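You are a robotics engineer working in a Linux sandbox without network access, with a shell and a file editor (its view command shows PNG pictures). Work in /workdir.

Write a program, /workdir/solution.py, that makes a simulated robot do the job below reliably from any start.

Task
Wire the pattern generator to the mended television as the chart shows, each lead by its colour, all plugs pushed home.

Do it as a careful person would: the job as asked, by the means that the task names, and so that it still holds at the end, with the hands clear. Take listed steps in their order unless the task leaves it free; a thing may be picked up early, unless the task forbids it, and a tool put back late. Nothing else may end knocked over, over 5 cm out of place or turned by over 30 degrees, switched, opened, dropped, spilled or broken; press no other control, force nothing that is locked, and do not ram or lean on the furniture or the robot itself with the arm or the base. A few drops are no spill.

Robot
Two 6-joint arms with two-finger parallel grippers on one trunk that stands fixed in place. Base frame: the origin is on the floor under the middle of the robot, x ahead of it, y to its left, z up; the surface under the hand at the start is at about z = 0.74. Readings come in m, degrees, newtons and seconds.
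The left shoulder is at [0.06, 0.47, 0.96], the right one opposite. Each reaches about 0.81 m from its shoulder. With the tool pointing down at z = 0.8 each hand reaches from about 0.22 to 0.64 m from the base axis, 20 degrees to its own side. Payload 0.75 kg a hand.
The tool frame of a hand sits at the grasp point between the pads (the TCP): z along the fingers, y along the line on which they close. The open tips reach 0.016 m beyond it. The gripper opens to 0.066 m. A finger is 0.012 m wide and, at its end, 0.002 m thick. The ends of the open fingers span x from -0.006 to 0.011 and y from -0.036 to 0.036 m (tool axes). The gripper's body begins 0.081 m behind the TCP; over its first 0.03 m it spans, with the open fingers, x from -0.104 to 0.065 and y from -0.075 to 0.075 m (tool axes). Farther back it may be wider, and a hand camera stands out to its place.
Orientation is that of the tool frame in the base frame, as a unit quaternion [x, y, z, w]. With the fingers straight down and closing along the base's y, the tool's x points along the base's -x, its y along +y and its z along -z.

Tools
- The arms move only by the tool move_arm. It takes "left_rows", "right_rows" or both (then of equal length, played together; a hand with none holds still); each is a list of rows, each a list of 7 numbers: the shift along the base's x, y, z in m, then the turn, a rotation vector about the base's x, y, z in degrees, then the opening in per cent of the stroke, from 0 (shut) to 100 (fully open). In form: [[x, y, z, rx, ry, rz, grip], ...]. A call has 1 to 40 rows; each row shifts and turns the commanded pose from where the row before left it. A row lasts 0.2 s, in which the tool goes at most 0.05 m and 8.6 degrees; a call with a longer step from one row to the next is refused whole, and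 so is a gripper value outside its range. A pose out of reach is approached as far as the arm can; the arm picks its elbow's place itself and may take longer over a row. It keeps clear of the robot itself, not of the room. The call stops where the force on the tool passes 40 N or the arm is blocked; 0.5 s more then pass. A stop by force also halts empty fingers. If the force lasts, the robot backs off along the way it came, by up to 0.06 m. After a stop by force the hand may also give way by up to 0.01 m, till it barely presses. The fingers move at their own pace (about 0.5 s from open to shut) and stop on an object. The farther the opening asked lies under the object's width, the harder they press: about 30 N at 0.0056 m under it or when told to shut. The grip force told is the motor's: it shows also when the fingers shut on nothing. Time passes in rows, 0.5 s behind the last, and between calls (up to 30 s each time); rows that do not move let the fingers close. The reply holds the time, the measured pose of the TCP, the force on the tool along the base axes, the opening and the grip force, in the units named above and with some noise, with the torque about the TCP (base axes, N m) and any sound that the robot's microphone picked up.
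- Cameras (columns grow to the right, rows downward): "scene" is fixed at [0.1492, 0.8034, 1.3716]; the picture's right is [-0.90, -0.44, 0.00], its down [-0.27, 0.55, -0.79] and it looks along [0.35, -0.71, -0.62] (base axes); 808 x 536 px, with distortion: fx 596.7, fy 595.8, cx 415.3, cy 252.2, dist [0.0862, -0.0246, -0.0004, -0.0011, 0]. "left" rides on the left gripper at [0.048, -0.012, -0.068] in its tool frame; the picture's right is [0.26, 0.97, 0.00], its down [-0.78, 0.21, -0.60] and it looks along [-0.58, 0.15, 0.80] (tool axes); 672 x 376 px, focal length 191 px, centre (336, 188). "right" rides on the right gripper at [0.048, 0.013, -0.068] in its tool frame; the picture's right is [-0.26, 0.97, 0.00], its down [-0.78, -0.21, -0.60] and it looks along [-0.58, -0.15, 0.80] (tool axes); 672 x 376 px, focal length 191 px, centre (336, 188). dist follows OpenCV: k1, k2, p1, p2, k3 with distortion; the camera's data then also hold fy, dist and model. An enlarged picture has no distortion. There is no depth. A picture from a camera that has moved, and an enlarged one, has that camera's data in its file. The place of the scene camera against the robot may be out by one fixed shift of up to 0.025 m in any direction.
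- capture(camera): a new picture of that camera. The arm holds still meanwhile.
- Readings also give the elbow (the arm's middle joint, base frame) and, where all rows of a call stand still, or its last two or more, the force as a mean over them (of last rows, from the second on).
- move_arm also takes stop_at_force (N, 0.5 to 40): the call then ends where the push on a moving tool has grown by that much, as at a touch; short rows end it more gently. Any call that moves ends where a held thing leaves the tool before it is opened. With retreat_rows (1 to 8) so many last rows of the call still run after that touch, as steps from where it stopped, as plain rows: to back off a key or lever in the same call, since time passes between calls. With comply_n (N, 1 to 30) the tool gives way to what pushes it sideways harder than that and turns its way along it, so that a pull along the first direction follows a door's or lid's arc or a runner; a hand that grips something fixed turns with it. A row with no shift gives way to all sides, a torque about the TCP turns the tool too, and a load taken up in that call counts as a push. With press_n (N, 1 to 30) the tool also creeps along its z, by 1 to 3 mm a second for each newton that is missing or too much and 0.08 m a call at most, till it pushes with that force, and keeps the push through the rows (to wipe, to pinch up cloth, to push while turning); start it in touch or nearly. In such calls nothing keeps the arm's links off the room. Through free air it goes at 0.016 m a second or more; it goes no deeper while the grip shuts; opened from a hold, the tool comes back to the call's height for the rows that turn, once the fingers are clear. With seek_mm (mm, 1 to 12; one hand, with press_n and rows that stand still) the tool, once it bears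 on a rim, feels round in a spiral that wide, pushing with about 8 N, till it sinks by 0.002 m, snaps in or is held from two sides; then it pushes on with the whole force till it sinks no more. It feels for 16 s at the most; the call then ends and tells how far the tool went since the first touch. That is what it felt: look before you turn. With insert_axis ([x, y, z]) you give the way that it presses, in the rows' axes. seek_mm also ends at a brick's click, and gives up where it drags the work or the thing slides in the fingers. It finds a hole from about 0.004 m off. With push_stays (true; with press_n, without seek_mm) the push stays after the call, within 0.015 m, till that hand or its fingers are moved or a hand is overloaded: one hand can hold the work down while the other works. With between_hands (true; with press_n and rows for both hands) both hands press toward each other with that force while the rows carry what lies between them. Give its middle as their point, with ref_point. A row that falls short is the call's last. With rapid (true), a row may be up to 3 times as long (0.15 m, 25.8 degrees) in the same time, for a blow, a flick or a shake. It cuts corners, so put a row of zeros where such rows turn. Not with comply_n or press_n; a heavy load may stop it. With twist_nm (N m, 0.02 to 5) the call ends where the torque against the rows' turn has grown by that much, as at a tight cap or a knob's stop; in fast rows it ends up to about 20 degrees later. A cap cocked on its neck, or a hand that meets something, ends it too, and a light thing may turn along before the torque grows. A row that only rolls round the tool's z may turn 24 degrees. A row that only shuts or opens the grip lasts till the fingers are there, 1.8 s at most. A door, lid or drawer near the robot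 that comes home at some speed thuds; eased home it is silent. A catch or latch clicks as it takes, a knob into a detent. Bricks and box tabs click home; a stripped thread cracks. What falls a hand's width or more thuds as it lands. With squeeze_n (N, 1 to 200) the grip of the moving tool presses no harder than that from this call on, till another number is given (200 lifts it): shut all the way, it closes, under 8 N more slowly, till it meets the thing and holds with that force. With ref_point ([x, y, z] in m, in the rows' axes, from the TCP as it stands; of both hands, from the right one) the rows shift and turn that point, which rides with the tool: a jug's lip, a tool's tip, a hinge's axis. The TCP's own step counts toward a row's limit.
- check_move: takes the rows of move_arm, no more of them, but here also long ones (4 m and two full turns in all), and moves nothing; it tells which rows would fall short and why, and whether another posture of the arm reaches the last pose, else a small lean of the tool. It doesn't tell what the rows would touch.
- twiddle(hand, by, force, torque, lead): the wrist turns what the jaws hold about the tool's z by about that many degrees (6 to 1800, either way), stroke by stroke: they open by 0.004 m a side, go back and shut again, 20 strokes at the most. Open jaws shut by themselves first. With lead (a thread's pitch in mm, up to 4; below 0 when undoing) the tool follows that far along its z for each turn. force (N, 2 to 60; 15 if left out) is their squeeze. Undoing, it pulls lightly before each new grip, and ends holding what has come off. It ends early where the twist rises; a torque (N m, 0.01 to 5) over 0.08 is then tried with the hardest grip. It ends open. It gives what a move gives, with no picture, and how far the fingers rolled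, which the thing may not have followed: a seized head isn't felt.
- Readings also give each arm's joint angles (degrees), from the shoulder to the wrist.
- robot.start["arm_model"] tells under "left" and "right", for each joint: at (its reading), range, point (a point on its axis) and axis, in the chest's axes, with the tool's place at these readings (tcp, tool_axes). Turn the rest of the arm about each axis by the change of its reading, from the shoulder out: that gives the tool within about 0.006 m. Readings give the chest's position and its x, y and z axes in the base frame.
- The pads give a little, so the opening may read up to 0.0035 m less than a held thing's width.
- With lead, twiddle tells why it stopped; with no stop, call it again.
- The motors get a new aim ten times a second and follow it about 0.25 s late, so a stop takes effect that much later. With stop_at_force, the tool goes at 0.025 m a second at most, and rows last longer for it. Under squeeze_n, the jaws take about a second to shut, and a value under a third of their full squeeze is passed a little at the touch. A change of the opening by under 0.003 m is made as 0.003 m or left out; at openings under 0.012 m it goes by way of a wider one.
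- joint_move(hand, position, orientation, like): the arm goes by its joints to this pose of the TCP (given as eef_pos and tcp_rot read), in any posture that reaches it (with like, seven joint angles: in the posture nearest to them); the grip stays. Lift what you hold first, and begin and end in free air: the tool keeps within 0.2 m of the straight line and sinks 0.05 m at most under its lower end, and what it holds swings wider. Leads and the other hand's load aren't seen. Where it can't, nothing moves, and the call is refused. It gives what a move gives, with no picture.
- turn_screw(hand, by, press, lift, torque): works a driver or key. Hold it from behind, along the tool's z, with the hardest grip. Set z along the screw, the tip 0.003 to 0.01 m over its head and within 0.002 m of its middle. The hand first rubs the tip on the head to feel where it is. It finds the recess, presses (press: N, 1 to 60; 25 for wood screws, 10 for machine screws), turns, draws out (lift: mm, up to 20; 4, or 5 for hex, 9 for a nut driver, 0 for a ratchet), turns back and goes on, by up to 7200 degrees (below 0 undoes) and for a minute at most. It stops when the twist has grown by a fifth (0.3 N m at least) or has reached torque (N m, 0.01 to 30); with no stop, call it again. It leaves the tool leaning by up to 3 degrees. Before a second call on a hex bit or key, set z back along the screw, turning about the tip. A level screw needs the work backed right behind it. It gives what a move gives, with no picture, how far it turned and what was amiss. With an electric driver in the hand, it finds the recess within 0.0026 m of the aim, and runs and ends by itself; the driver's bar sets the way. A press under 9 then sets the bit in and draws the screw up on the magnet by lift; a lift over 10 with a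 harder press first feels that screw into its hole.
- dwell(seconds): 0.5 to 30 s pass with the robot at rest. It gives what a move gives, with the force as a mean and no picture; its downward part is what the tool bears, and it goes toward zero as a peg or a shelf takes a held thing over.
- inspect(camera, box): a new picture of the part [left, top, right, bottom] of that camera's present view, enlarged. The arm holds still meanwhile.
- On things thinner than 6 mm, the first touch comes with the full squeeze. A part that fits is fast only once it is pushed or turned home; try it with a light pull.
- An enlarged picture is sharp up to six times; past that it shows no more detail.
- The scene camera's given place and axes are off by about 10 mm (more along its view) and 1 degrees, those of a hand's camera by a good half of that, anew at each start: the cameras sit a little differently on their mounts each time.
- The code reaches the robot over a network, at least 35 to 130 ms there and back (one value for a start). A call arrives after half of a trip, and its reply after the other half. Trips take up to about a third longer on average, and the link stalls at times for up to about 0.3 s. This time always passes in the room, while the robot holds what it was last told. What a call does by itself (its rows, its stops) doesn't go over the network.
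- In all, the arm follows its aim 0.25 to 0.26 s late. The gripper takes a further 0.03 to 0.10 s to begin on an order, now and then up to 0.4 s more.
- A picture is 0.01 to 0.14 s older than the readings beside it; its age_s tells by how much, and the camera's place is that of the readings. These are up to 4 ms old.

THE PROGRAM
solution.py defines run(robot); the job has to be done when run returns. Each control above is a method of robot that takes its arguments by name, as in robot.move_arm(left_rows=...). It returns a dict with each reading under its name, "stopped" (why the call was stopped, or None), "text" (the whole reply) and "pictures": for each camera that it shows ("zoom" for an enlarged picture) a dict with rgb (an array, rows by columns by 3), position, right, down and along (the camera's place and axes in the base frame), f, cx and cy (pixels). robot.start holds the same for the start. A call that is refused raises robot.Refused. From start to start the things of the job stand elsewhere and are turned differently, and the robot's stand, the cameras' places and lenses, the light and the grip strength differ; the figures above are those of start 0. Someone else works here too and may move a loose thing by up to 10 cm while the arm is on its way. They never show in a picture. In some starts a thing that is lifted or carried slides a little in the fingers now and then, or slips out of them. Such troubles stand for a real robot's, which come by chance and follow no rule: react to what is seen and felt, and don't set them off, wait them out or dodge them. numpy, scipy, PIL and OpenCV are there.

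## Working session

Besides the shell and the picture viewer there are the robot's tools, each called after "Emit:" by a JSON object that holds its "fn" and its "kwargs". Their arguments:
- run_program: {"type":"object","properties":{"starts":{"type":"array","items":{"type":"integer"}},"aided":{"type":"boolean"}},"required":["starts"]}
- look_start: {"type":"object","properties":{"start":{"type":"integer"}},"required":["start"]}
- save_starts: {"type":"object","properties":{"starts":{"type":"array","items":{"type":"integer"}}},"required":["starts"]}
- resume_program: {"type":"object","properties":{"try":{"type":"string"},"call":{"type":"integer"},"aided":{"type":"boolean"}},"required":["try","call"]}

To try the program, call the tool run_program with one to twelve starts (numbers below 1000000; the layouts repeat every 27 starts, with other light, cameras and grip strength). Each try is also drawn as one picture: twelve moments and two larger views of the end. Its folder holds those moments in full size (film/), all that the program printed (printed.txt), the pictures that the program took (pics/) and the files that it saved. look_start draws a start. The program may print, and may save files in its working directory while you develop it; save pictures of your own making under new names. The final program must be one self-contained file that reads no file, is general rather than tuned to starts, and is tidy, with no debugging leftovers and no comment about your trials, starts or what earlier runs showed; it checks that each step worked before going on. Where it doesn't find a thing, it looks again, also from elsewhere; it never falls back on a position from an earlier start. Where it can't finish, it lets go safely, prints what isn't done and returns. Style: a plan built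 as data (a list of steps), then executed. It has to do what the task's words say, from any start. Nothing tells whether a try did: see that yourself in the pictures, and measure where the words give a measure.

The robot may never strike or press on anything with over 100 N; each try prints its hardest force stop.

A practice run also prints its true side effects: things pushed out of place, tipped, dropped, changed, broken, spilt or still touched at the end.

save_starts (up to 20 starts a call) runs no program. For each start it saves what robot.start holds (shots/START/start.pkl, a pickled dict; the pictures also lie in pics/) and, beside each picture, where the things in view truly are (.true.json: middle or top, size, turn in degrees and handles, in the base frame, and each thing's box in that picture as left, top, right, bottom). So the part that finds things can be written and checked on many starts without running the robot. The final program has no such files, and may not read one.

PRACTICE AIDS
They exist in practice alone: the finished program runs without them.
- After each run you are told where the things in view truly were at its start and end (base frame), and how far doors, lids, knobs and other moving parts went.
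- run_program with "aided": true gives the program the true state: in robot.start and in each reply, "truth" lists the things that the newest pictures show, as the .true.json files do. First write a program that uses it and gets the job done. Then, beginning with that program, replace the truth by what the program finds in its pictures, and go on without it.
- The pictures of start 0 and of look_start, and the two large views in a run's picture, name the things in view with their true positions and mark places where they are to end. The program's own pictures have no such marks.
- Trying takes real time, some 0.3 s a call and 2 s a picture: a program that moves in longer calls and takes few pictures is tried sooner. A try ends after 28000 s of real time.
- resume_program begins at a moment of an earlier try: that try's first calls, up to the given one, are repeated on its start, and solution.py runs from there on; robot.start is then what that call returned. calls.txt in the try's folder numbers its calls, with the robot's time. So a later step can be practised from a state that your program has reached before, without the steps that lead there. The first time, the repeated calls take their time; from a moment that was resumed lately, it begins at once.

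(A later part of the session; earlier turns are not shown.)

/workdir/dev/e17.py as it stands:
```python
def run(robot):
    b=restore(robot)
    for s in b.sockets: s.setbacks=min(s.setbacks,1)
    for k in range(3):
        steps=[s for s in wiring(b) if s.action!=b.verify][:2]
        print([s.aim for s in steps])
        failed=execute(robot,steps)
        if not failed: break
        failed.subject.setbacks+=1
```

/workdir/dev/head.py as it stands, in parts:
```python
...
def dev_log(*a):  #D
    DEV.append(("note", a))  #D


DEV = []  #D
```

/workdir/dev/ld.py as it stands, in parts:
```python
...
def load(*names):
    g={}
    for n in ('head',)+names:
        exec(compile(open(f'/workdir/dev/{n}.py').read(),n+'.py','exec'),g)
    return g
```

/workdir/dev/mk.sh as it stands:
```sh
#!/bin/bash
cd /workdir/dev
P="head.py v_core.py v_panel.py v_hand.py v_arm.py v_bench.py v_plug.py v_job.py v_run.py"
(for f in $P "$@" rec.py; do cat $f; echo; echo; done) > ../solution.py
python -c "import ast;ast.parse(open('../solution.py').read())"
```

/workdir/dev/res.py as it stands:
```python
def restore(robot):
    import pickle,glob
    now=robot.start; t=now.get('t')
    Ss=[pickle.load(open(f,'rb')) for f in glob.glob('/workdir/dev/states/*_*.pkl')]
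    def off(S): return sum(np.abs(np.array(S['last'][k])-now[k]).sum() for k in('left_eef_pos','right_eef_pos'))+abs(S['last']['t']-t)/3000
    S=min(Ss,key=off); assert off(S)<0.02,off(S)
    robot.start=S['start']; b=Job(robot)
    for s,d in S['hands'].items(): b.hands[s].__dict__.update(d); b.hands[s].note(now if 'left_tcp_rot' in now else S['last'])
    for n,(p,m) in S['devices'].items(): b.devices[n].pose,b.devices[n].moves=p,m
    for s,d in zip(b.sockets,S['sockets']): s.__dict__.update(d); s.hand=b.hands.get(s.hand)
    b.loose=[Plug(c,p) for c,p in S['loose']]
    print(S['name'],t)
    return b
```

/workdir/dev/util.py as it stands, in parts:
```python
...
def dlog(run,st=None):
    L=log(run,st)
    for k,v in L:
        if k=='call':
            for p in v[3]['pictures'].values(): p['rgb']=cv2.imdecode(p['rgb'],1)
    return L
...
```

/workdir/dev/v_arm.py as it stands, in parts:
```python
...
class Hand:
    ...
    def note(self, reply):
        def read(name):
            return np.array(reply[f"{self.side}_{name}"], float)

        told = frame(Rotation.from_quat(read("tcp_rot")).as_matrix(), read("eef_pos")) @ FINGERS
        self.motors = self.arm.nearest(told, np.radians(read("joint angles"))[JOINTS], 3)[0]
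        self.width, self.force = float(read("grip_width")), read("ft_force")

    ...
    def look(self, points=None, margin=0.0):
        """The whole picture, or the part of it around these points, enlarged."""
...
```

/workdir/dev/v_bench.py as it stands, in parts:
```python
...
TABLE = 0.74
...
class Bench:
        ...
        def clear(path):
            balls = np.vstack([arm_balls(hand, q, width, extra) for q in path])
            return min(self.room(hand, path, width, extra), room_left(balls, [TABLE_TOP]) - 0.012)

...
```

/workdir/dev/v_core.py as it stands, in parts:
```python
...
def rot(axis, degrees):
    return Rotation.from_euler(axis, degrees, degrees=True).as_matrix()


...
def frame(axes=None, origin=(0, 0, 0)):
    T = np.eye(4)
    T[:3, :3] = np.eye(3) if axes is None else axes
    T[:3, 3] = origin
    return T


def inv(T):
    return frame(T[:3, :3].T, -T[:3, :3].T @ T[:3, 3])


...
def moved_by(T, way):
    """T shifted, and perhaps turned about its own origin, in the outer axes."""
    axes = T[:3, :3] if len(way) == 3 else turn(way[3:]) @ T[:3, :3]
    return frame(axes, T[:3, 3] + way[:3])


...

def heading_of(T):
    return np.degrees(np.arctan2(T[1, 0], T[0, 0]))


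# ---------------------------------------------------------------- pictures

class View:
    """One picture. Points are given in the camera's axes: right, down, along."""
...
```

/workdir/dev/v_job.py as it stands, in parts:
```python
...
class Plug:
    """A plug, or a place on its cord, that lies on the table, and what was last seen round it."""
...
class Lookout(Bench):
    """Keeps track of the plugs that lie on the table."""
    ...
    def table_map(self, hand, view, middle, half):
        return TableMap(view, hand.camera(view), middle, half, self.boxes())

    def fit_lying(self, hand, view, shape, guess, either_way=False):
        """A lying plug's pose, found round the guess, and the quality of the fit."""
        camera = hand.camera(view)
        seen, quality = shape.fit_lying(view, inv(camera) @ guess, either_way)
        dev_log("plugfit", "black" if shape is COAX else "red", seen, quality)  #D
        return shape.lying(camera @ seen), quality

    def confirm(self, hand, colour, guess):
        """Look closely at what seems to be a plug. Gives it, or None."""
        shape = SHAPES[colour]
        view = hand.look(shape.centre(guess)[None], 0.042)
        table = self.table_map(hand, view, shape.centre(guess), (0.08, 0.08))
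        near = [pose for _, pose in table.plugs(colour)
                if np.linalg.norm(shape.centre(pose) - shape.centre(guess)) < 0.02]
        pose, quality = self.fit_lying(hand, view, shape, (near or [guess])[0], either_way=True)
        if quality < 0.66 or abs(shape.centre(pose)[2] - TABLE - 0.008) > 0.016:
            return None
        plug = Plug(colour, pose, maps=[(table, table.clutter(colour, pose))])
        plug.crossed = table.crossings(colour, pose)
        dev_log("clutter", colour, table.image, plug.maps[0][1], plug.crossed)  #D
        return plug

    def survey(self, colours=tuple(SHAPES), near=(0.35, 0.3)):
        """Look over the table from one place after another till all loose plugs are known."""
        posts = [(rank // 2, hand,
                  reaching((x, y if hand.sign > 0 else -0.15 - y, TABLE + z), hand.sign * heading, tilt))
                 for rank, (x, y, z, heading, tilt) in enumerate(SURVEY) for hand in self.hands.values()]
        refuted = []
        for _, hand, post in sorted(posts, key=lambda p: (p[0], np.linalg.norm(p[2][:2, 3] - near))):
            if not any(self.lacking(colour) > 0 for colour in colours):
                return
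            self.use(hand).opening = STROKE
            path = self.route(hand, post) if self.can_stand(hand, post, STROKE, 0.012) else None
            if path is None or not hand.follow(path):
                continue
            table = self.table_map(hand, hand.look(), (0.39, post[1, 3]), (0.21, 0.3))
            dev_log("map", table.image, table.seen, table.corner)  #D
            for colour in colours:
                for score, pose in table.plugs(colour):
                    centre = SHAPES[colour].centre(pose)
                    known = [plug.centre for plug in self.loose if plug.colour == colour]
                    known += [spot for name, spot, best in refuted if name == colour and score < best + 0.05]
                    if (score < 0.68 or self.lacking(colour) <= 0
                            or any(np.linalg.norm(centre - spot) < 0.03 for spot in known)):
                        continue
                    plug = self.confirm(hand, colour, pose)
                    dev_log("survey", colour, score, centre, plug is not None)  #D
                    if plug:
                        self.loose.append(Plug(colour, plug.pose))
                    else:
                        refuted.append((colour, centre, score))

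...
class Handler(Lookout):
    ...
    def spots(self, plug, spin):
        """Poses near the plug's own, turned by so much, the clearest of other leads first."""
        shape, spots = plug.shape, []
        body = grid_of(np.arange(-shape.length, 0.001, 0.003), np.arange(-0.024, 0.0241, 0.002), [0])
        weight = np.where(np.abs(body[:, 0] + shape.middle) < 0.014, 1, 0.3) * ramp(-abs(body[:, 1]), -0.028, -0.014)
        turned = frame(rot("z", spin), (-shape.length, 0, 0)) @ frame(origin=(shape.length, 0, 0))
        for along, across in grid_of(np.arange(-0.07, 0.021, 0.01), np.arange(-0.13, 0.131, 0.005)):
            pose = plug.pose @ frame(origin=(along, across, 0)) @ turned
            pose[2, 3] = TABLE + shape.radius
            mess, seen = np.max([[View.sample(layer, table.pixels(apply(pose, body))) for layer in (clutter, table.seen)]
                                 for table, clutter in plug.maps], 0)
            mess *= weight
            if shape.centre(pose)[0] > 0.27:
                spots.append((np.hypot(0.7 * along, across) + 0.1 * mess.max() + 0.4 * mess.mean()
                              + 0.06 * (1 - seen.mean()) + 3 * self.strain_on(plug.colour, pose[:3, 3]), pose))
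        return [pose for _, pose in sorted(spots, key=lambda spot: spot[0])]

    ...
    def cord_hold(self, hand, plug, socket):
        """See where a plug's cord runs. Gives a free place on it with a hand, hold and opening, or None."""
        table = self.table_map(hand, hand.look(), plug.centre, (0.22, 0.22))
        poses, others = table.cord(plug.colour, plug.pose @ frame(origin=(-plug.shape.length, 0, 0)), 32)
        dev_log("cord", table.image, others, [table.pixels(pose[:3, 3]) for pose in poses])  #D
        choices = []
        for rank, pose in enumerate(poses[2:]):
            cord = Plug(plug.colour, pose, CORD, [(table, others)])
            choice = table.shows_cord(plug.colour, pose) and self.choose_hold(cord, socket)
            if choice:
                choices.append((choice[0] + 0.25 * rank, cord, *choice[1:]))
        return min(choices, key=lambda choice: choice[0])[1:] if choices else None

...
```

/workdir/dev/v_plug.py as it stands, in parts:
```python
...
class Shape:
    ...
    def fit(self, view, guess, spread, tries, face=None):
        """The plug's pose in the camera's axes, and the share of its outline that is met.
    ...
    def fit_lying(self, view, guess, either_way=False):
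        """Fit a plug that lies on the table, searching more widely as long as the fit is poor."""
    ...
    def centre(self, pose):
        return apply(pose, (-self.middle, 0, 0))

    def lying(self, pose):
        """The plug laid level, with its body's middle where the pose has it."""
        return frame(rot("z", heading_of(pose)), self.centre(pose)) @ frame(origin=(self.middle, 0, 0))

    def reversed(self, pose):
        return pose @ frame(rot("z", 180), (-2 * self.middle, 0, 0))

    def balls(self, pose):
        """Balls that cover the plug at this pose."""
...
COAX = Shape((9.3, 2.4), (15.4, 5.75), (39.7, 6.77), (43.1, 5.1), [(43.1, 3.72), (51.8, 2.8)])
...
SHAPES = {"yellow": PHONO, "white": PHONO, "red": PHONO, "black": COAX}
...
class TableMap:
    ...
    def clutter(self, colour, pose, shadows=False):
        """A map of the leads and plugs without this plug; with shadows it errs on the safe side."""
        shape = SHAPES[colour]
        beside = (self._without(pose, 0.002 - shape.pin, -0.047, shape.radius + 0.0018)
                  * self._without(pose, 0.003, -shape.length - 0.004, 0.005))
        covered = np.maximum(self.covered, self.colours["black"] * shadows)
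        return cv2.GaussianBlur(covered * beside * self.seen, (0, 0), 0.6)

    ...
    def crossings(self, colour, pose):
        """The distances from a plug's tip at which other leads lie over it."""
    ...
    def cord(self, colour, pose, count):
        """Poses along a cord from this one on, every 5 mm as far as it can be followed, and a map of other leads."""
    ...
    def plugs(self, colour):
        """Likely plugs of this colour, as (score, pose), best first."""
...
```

View /tmp/o.png

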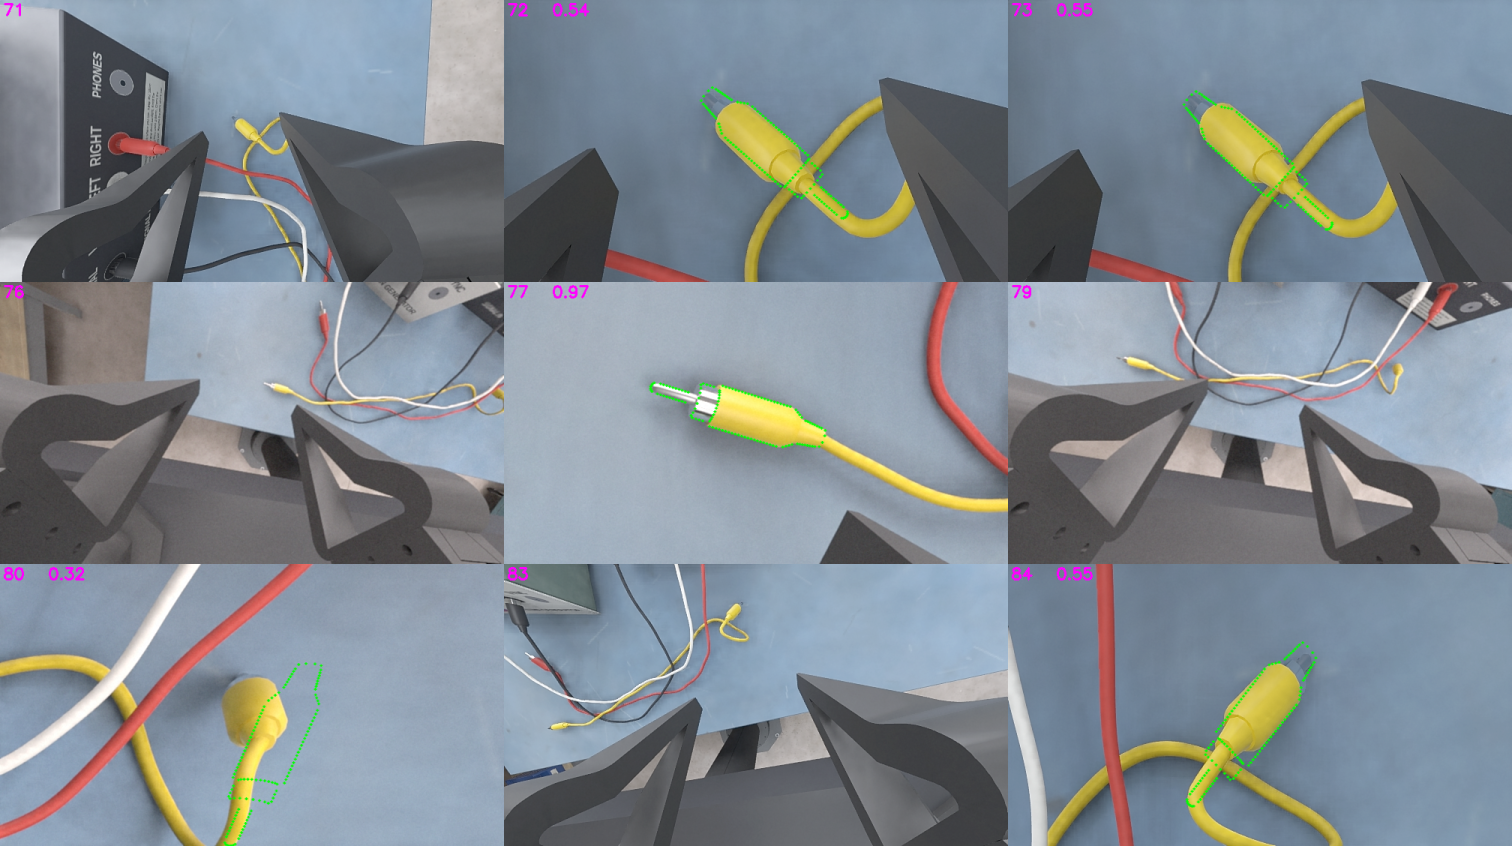

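```bash
cd /workdir/dev && python - <<'E'
s=open('v_plug.py').read()
s=s.replace('''    def lying(self, pose):
        """The plug laid level, with its body's middle where the pose has it."""
        return frame(rot("z", heading_of(pose)), self.centre(pose)) @ frame(origin=(self.middle, 0, 0))
''','''    def lying(self, pose, pitch=0.0):
        """The plug laid level, or nose down by so much, with its body's middle where the pose has it."""
        axes = rot("z", heading_of(pose)) @ rot("y", pitch)
        return frame(axes, self.centre(pose)) @ frame(origin=(self.middle, 0, 0))

    def propped(self, pose, eye, pitch):
        """The plug that stands on its tip, with its body's middle seen where the pose has it."""
        ray = eye - self.centre(pose)
        rise = TABLE + 0.002 + self.middle * np.sin(np.radians(pitch)) - self.centre(pose)[2]
        return moved_by(self.lying(pose, pitch), ray * rise / ray[2])
''')
s=s.replace('''    def reversed(self, pose):
        return pose @ frame(rot("z", 180), (-2 * self.middle, 0, 0))''','''    def reversed(self, pose):
        return pose @ frame(rot("z", 180), (-2 * self.middle, 0, 0))''')
open('v_plug.py','w').write(s)
s=open('v_core.py').read()
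s=s.replace('''def heading_of(T):
    return np.degrees(np.arctan2(T[1, 0], T[0, 0]))
''','''def heading_of(T):
    return np.degrees(np.arctan2(T[1, 0], T[0, 0]))


def pitch_of(T):
    return np.degrees(np.arcsin(np.clip(-T[2, 0], -1, 1)))
''')
open('v_core.py','w').write(s)
s=open('v_job.py').read()
a=s.index('    def fit_lying(self, hand'); b=s.index('    def survey(self')
new='''    def fit_lying(self, hand, view, shape, guess, either_way=False):
        """A loose plug's pose, found round the guess, and the quality of the fit."""
        camera = hand.camera(view)
        seen, quality = shape.fit_lying(view, inv(camera) @ guess, either_way)
        dev_log("plugfit", "black" if shape is COAX else "red", seen, quality)  #D
        pitch = pitch_of(camera @ seen)
        return shape.lying(camera @ seen, pitch if pitch > 12 else 0), quality

    def confirm(self, hand, colour, guess, likely=True):
        """Look closely at what seems to be a plug. Gives it, or None.

        One that doesn't fit as lying may stand on its tip, propped up by its cord.
        """
        shape = SHAPES[colour]
        view = hand.look(shape.centre(guess)[None], 0.042)
        table = self.table_map(hand, view, shape.centre(guess), (0.08, 0.08))
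        near = [pose for _, pose in table.plugs(colour)
                if np.linalg.norm(shape.centre(pose) - shape.centre(guess)) < 0.02]
        guess = (near or [shape.lying(guess)])[0]
        pose, quality = self.fit_lying(hand, view, shape, guess, either_way=True)
        if quality < 0.66 and likely:
            guesses = [shape.propped(way, hand.camera(view)[:3, 3], pitch)
                       for way in (guess, shape.reversed(guess)) for pitch in (22, 38, 54)]
            pose, quality = max((self.fit_lying(hand, view, shape, one) for one in guesses), key=lambda fit: fit[1])
        lowest = min(pose[2, 3], shape.centre(pose)[2])
        if quality < 0.66 or abs(lowest - TABLE - 0.008) > 0.016:
            return None
        plug = Plug(colour, pose, maps=[(table, table.clutter(colour, pose))])
        plug.crossed = table.crossings(colour, pose) if pitch_of(pose) < 12 else []
        dev_log("clutter", colour, table.image, plug.maps[0][1], plug.crossed)  #D
        return plug

'''
s=s[:a]+new+s[b:]
s=s.replace("plug = self.confirm(hand, colour, pose)\n","plug = self.confirm(hand, colour, pose, likely=score > 0.85)\n")
s=s.replace("pose = plug.pose @ frame(origin=(along, across, 0)) @ turned","pose = level @ frame(origin=(along, across, 0)) @ turned")
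s=s.replace("        shape, spots = plug.shape, []\n","        shape, level, spots = plug.shape, plug.shape.lying(plug.pose), []\n")
s=s.replace("                    return pose\n        return plug.pose\n","                    return pose\n        return self.spots(plug, 0)[0] if pitch_of(plug.pose) > 12 else plug.pose\n")
s=s.replace("poses, others = table.cord(plug.colour, plug.pose @ frame(origin=(-plug.shape.length, 0, 0)), 32)","root = plug.shape.lying(plug.pose) @ frame(origin=(-plug.shape.length, 0, 0))\n        poses, others = table.cord(plug.colour, root, 32)")
open('v_job.py','w').write(s)
E
cat ld.py; sed -n 1,35p replay.py; cat t_fit4.py
```

```text
from util import *
import os
def load(*names):
    g={}
    for n in ('head',)+names:
        exec(compile(open(f'/workdir/dev/{n}.py').read(),n+'.py','exec'),g)
    return g
from util import *
import glob
class End(BaseException): pass
class Fake:
    class Refused(Exception): pass
    def __init__(s,L,stop=10**9):
        s.start=[v for k,v in L if k=='start'][0]; s.calls=[v for k,v in L if k=='call']; s.i=0; s.stop=stop
    def __getattr__(s,name):
        def f(**k):
            if s.i>=min(len(s.calls),s.stop): raise End
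            n,nm,kk,r=s.calls[s.i]
            if nm!=name: print('DIVERGED at',n,nm,name); raise End
            s.i+=1; return r
        return f
def replay(run,st,stop=10**9,src=None,hook=None):
    d=glob.glob(f'/workdir/runs/{run:03d}_start{st}')[0]
    g={};exec(compile(open(src or d+'/solution.py').read(),'sol','exec'),g)
    keep={}
    for c in('Bench','Job'):
        if c in g:
            def wrap(cls,old):
                def init(s,*a,**k): keep['b']=s; old(s,*a,**k)
                cls.__init__=init
            wrap(g[c],g[c].__init__)
    if hook: hook(g)
    try: g['_run'](Fake(dlog(run,st),stop))
    except End: pass
    return g,keep['b']
def truth(st):
    T={}
    for f in glob.glob(f'/workdir/shots/{st%27}/pics/*.true.json'):
        J=json.load(open(f))
        for t in (J if isinstance(J,list) else J['things']):
            if not any(np.allclose(t['centre'],u['centre'],atol=.003) for u in T.get(t['name'],[])): T.setdefault(t['name'],[]).append(t)
    return T
from t_fit import *
import time
seen=set(); out=[]
for d in data():
    k=(d['run'],d['st'],d['n'])
    if d['run']==12 or d['who']!='confirm' or k in seen: continue
    seen.add(k)
    v=view_of(d); sh=COAX if d['coax'] else PHONO
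    t=time.time(); T,q=sh.fit_lying(v,d['guess'],True)
    out.append((q,k,d['coax'],time.time()-t))
out.sort()
print(' '.join('%.2f(%d:%d:%d)'%(q,*k) for q,k,c,t in out if q<.85)); print(len(out),np.mean([o[3] for o in out]),max(o[3] for o in out))
```

```bash
cd /workdir/dev && cat > t_prop.py <<'E'
from ld import *
import sys,pickle,time
g=load('v_core','v_panel','v_hand','v_arm','v_bench','v_plug','v_job'); globals().update(g)
class R:
    def __init__(s,start): s.start=start
def cases(run,st,state=None,want=lambda v:not v[4]):
    L=dlog(run,st); start=[v for k,v in L if k=='start'][0]
    if state:
        S=pickle.load(open('states/%s.pkl'%state,'rb')); start=S['start']
    b=Lookout(R(start))
    if state:
        for s,d in S['hands'].items(): b.hands[s].__dict__.update(d)
        for n,(p,m) in S['devices'].items(): b.devices[n].pose=p
    for k,v in L:
        if k=='call':
            n,name,kw,r=v
            if name=='move_arm':
                for h in b.hands.values():
                    if h.side+'_rows' in kw: h.note(r)
            else: hand=b.hands[kw['camera']]; last=r
        elif k=='note':
            if v[0]=='mount': b.hands[v[1]].mount=v[2][0]
            if v[0]=='adjust':
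                for h,o in zip(b.hands.values(),np.radians(v[1]).reshape(2,6)): h.offsets=o
                for nme,p in v[3].items(): b.devices[nme].pose=p
            if v[0]=='survey' and want(v):
                hand.robot=type('F',(),{'inspect':staticmethod(lambda **k:last)})
                t=time.time(); DEV.clear()
                p=b.confirm(hand,v[1],frame(origin=v[3])@frame(origin=(SHAPES[v[1]].middle,0,0)))
                print(run,st,n,v[1],'%.2f'%v[2],' '.join('%.2f'%x[1][3] for x in DEV if x[1][0]=='plugfit'),p and (p.centre.round(3),round(heading_of(p.pose)),round(pitch_of(p.pose))),'%.1fs'%(time.time()-t))
cases(36,35,'31_35_564')
for st in (29,31,34,35,37,38,42,48): cases(31,st,want=lambda v:not v[4] and v[2]>.74)
E
python t_prop.py
```

```text
36 35 80 yellow 0.77 0.32 0.30 0.36 0.57 0.29 0.28 0.24 None 6.6s
36 35 84 yellow 0.91 0.55 0.54 0.87 0.85 0.60 0.66 0.62 (array([ 0.44 , -0.19 ,  0.761]), -38, 44) 5.7s
36 35 93 yellow 1.04 0.54 0.60 0.85 0.94 0.61 0.69 0.66 (array([ 0.441, -0.19 ,  0.76 ]), -39, 44) 6.1s
36 35 106 yellow 0.76 0.66 0.67 0.76 0.62 0.56 0.61 0.67 None 6.7s
36 35 188 yellow 1.01 0.48 0.42 0.72 0.87 0.57 0.65 0.70 (array([ 0.426, -0.153,  0.763]), -24, 50) 6.3s
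36 35 201 yellow 0.79 0.43 0.44 0.42 0.37 0.42 0.41 0.38 None 6.7s
36 35 211 yellow 1.07 0.58 0.47 0.54 0.83 0.61 0.52 0.52 (array([ 0.426, -0.152,  0.763]), -27, 49) 6.8s
36 35 212 yellow 0.74 0.50 0.53 0.60 0.72 0.43 0.43 0.41 (array([ 0.391, -0.13 ,  0.777]), 61, 53) 6.9s
36 35 225 yellow 0.74 0.39 0.42 0.43 0.46 0.45 0.48 0.54 None 6.9s
36 35 247 yellow 1.03 0.47 0.48 0.75 0.85 0.56 0.62 0.62 (array([ 0.426, -0.153,  0.762]), -24, 50) 6.3s
36 35 260 yellow 0.76 0.43 0.40 0.43 0.31 0.40 0.40 0.44 None 6.8s
36 35 270 yellow 0.74 0.48 0.57 0.66 0.80 0.47 0.45 0.48 (array([ 0.389, -0.134,  0.78 ]), 60, 53) 6.8s
36 35 283 yellow 0.73 0.41 0.41 0.35 0.44 0.50 0.47 0.54 None 6.9s
31 29 56 black 0.76 0.35 0.39 0.36 0.39 0.33 0.32 0.31 None 6.9s
31 31 54 black 0.78 0.39 0.34 0.55 0.50 0.32 0.38 0.36 None 6.9s
31 31 68 black 0.84 0.37 0.39 0.37 0.49 0.30 0.34 0.35 None 7.0s
31 34 53 black 0.80 0.39 0.39 0.39 0.71 0.38 0.38 0.35 (array([0.204, 0.161, 0.76 ]), -125, 52) 6.9s
31 34 60 black 0.81 0.37 0.37 0.35 0.34 0.40 0.42 0.47 None 7.0s
31 34 65 black 0.79 0.37 0.40 0.39 0.53 0.33 0.33 0.33 None 6.7s
31 37 73 black 0.74 0.51 0.47 0.46 0.47 0.51 0.34 0.29 None 6.7s
```

```bash
cd /workdir/dev && python - <<'E'
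s=open('v_job.py').read()
old=s[s.index('        if quality < 0.66 and likely:'):s.index('        lowest = min(pose[2, 3]')]
new='''        if quality < 0.72 and likely:
            fits = [self.fit_lying(hand, view, shape, shape.propped(way, hand.camera(view)[:3, 3], pitch))
                    for way in (guess, shape.reversed(guess)) for pitch in (22, 38, 54)]
            pose, quality = max([(pose, quality)] + [fit for fit in fits if fit[1] > 0.8], key=lambda fit: fit[1])
'''
s=s.replace(old,new)
open('v_job.py','w').write(s)
E
./mk.sh res.py e17.py
```

```text
(no output)
```

Emit:
{"fn": "resume_program", "kwargs": {"try": "031_start35", "call": 564}}

```text
start 35: the program ran to its end; ended at 1316 s after 247 calls; force stops 0; side effects: none; picture: runs/037_start35/film.png
truly, at the start (base frame, m): yellow lead middle [0.459, -0.133, 0.743]; yellow plug middle [0.444, 0.149, 0.746], turned -12.0 degrees; white lead middle [0.375, -0.077, 0.742]; white plug middle [0.321, 0.209, 0.746], turned 10.0 degrees; white plug middle [0.431, -0.362, 0.746], turned 9.0 degrees; red lead middle [0.466, -0.064, 0.743]; red plug middle [0.472, 0.222, 0.746], turned -1.0 degrees; red plug middle [0.463, -0.35, 0.746], turned -174.0 degrees; black lead middle [0.388, 0.091, 0.743]; black plug middle [0.423, 0.374, 0.747], turned 176.0 degrees; black plug middle [0.362, -0.188, 0.747], turned 7.0 degrees; pattern generator middle [0.613, 0.123, 0.788], turned -106.0 degrees; mended television middle [0.681, -0.179, 0.862], turned -100.0 degrees
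truly, at the end (base frame, m): yellow lead middle [0.419, 0.047, 0.767]; yellow plug middle [0.547, 0.22, 0.794], turned -103.0 degrees; yellow plug middle [0.54, -0.114, 0.795], turned 80.0 degrees; white lead middle [0.413, 0.032, 0.763]; white plug middle [0.538, 0.186, 0.795], turned 72.0 degrees; white plug middle [0.534, -0.148, 0.795], turned 82.0 degrees; red lead middle [0.388, 0.02, 0.753]; red plug middle [0.466, 0.198, 0.746], turned -57.0 degrees; red plug middle [0.528, -0.183, 0.795], turned 81.0 degrees; black lead middle [0.4, 0.023, 0.761]; black plug middle [0.513, 0.111, 0.794], turned -101.0 degrees; black plug middle [0.545, -0.07, 0.794], turned 85.0 degrees; pattern generator middle [0.613, 0.123, 0.788], turned -106.0 degrees; blue fuse pack middle [0.372, -0.69, 0.751], turned -84.0 degrees; wiring chart middle [0.78, 0.23, 0.88], turned -94.0 degrees
(31, 35, 564) 926.0
['connect the yellow lead in VIDEO of the television', 'connect the yellow lead in VIDEO of the generator']
tow; tow; ytr 3.0 laid; ytr 0.6 p13 in; ygl 0.6 p13 in; cpu 16
```

```bash
cd /workdir/dev && ./mk.sh
```

```text
(no output)
```

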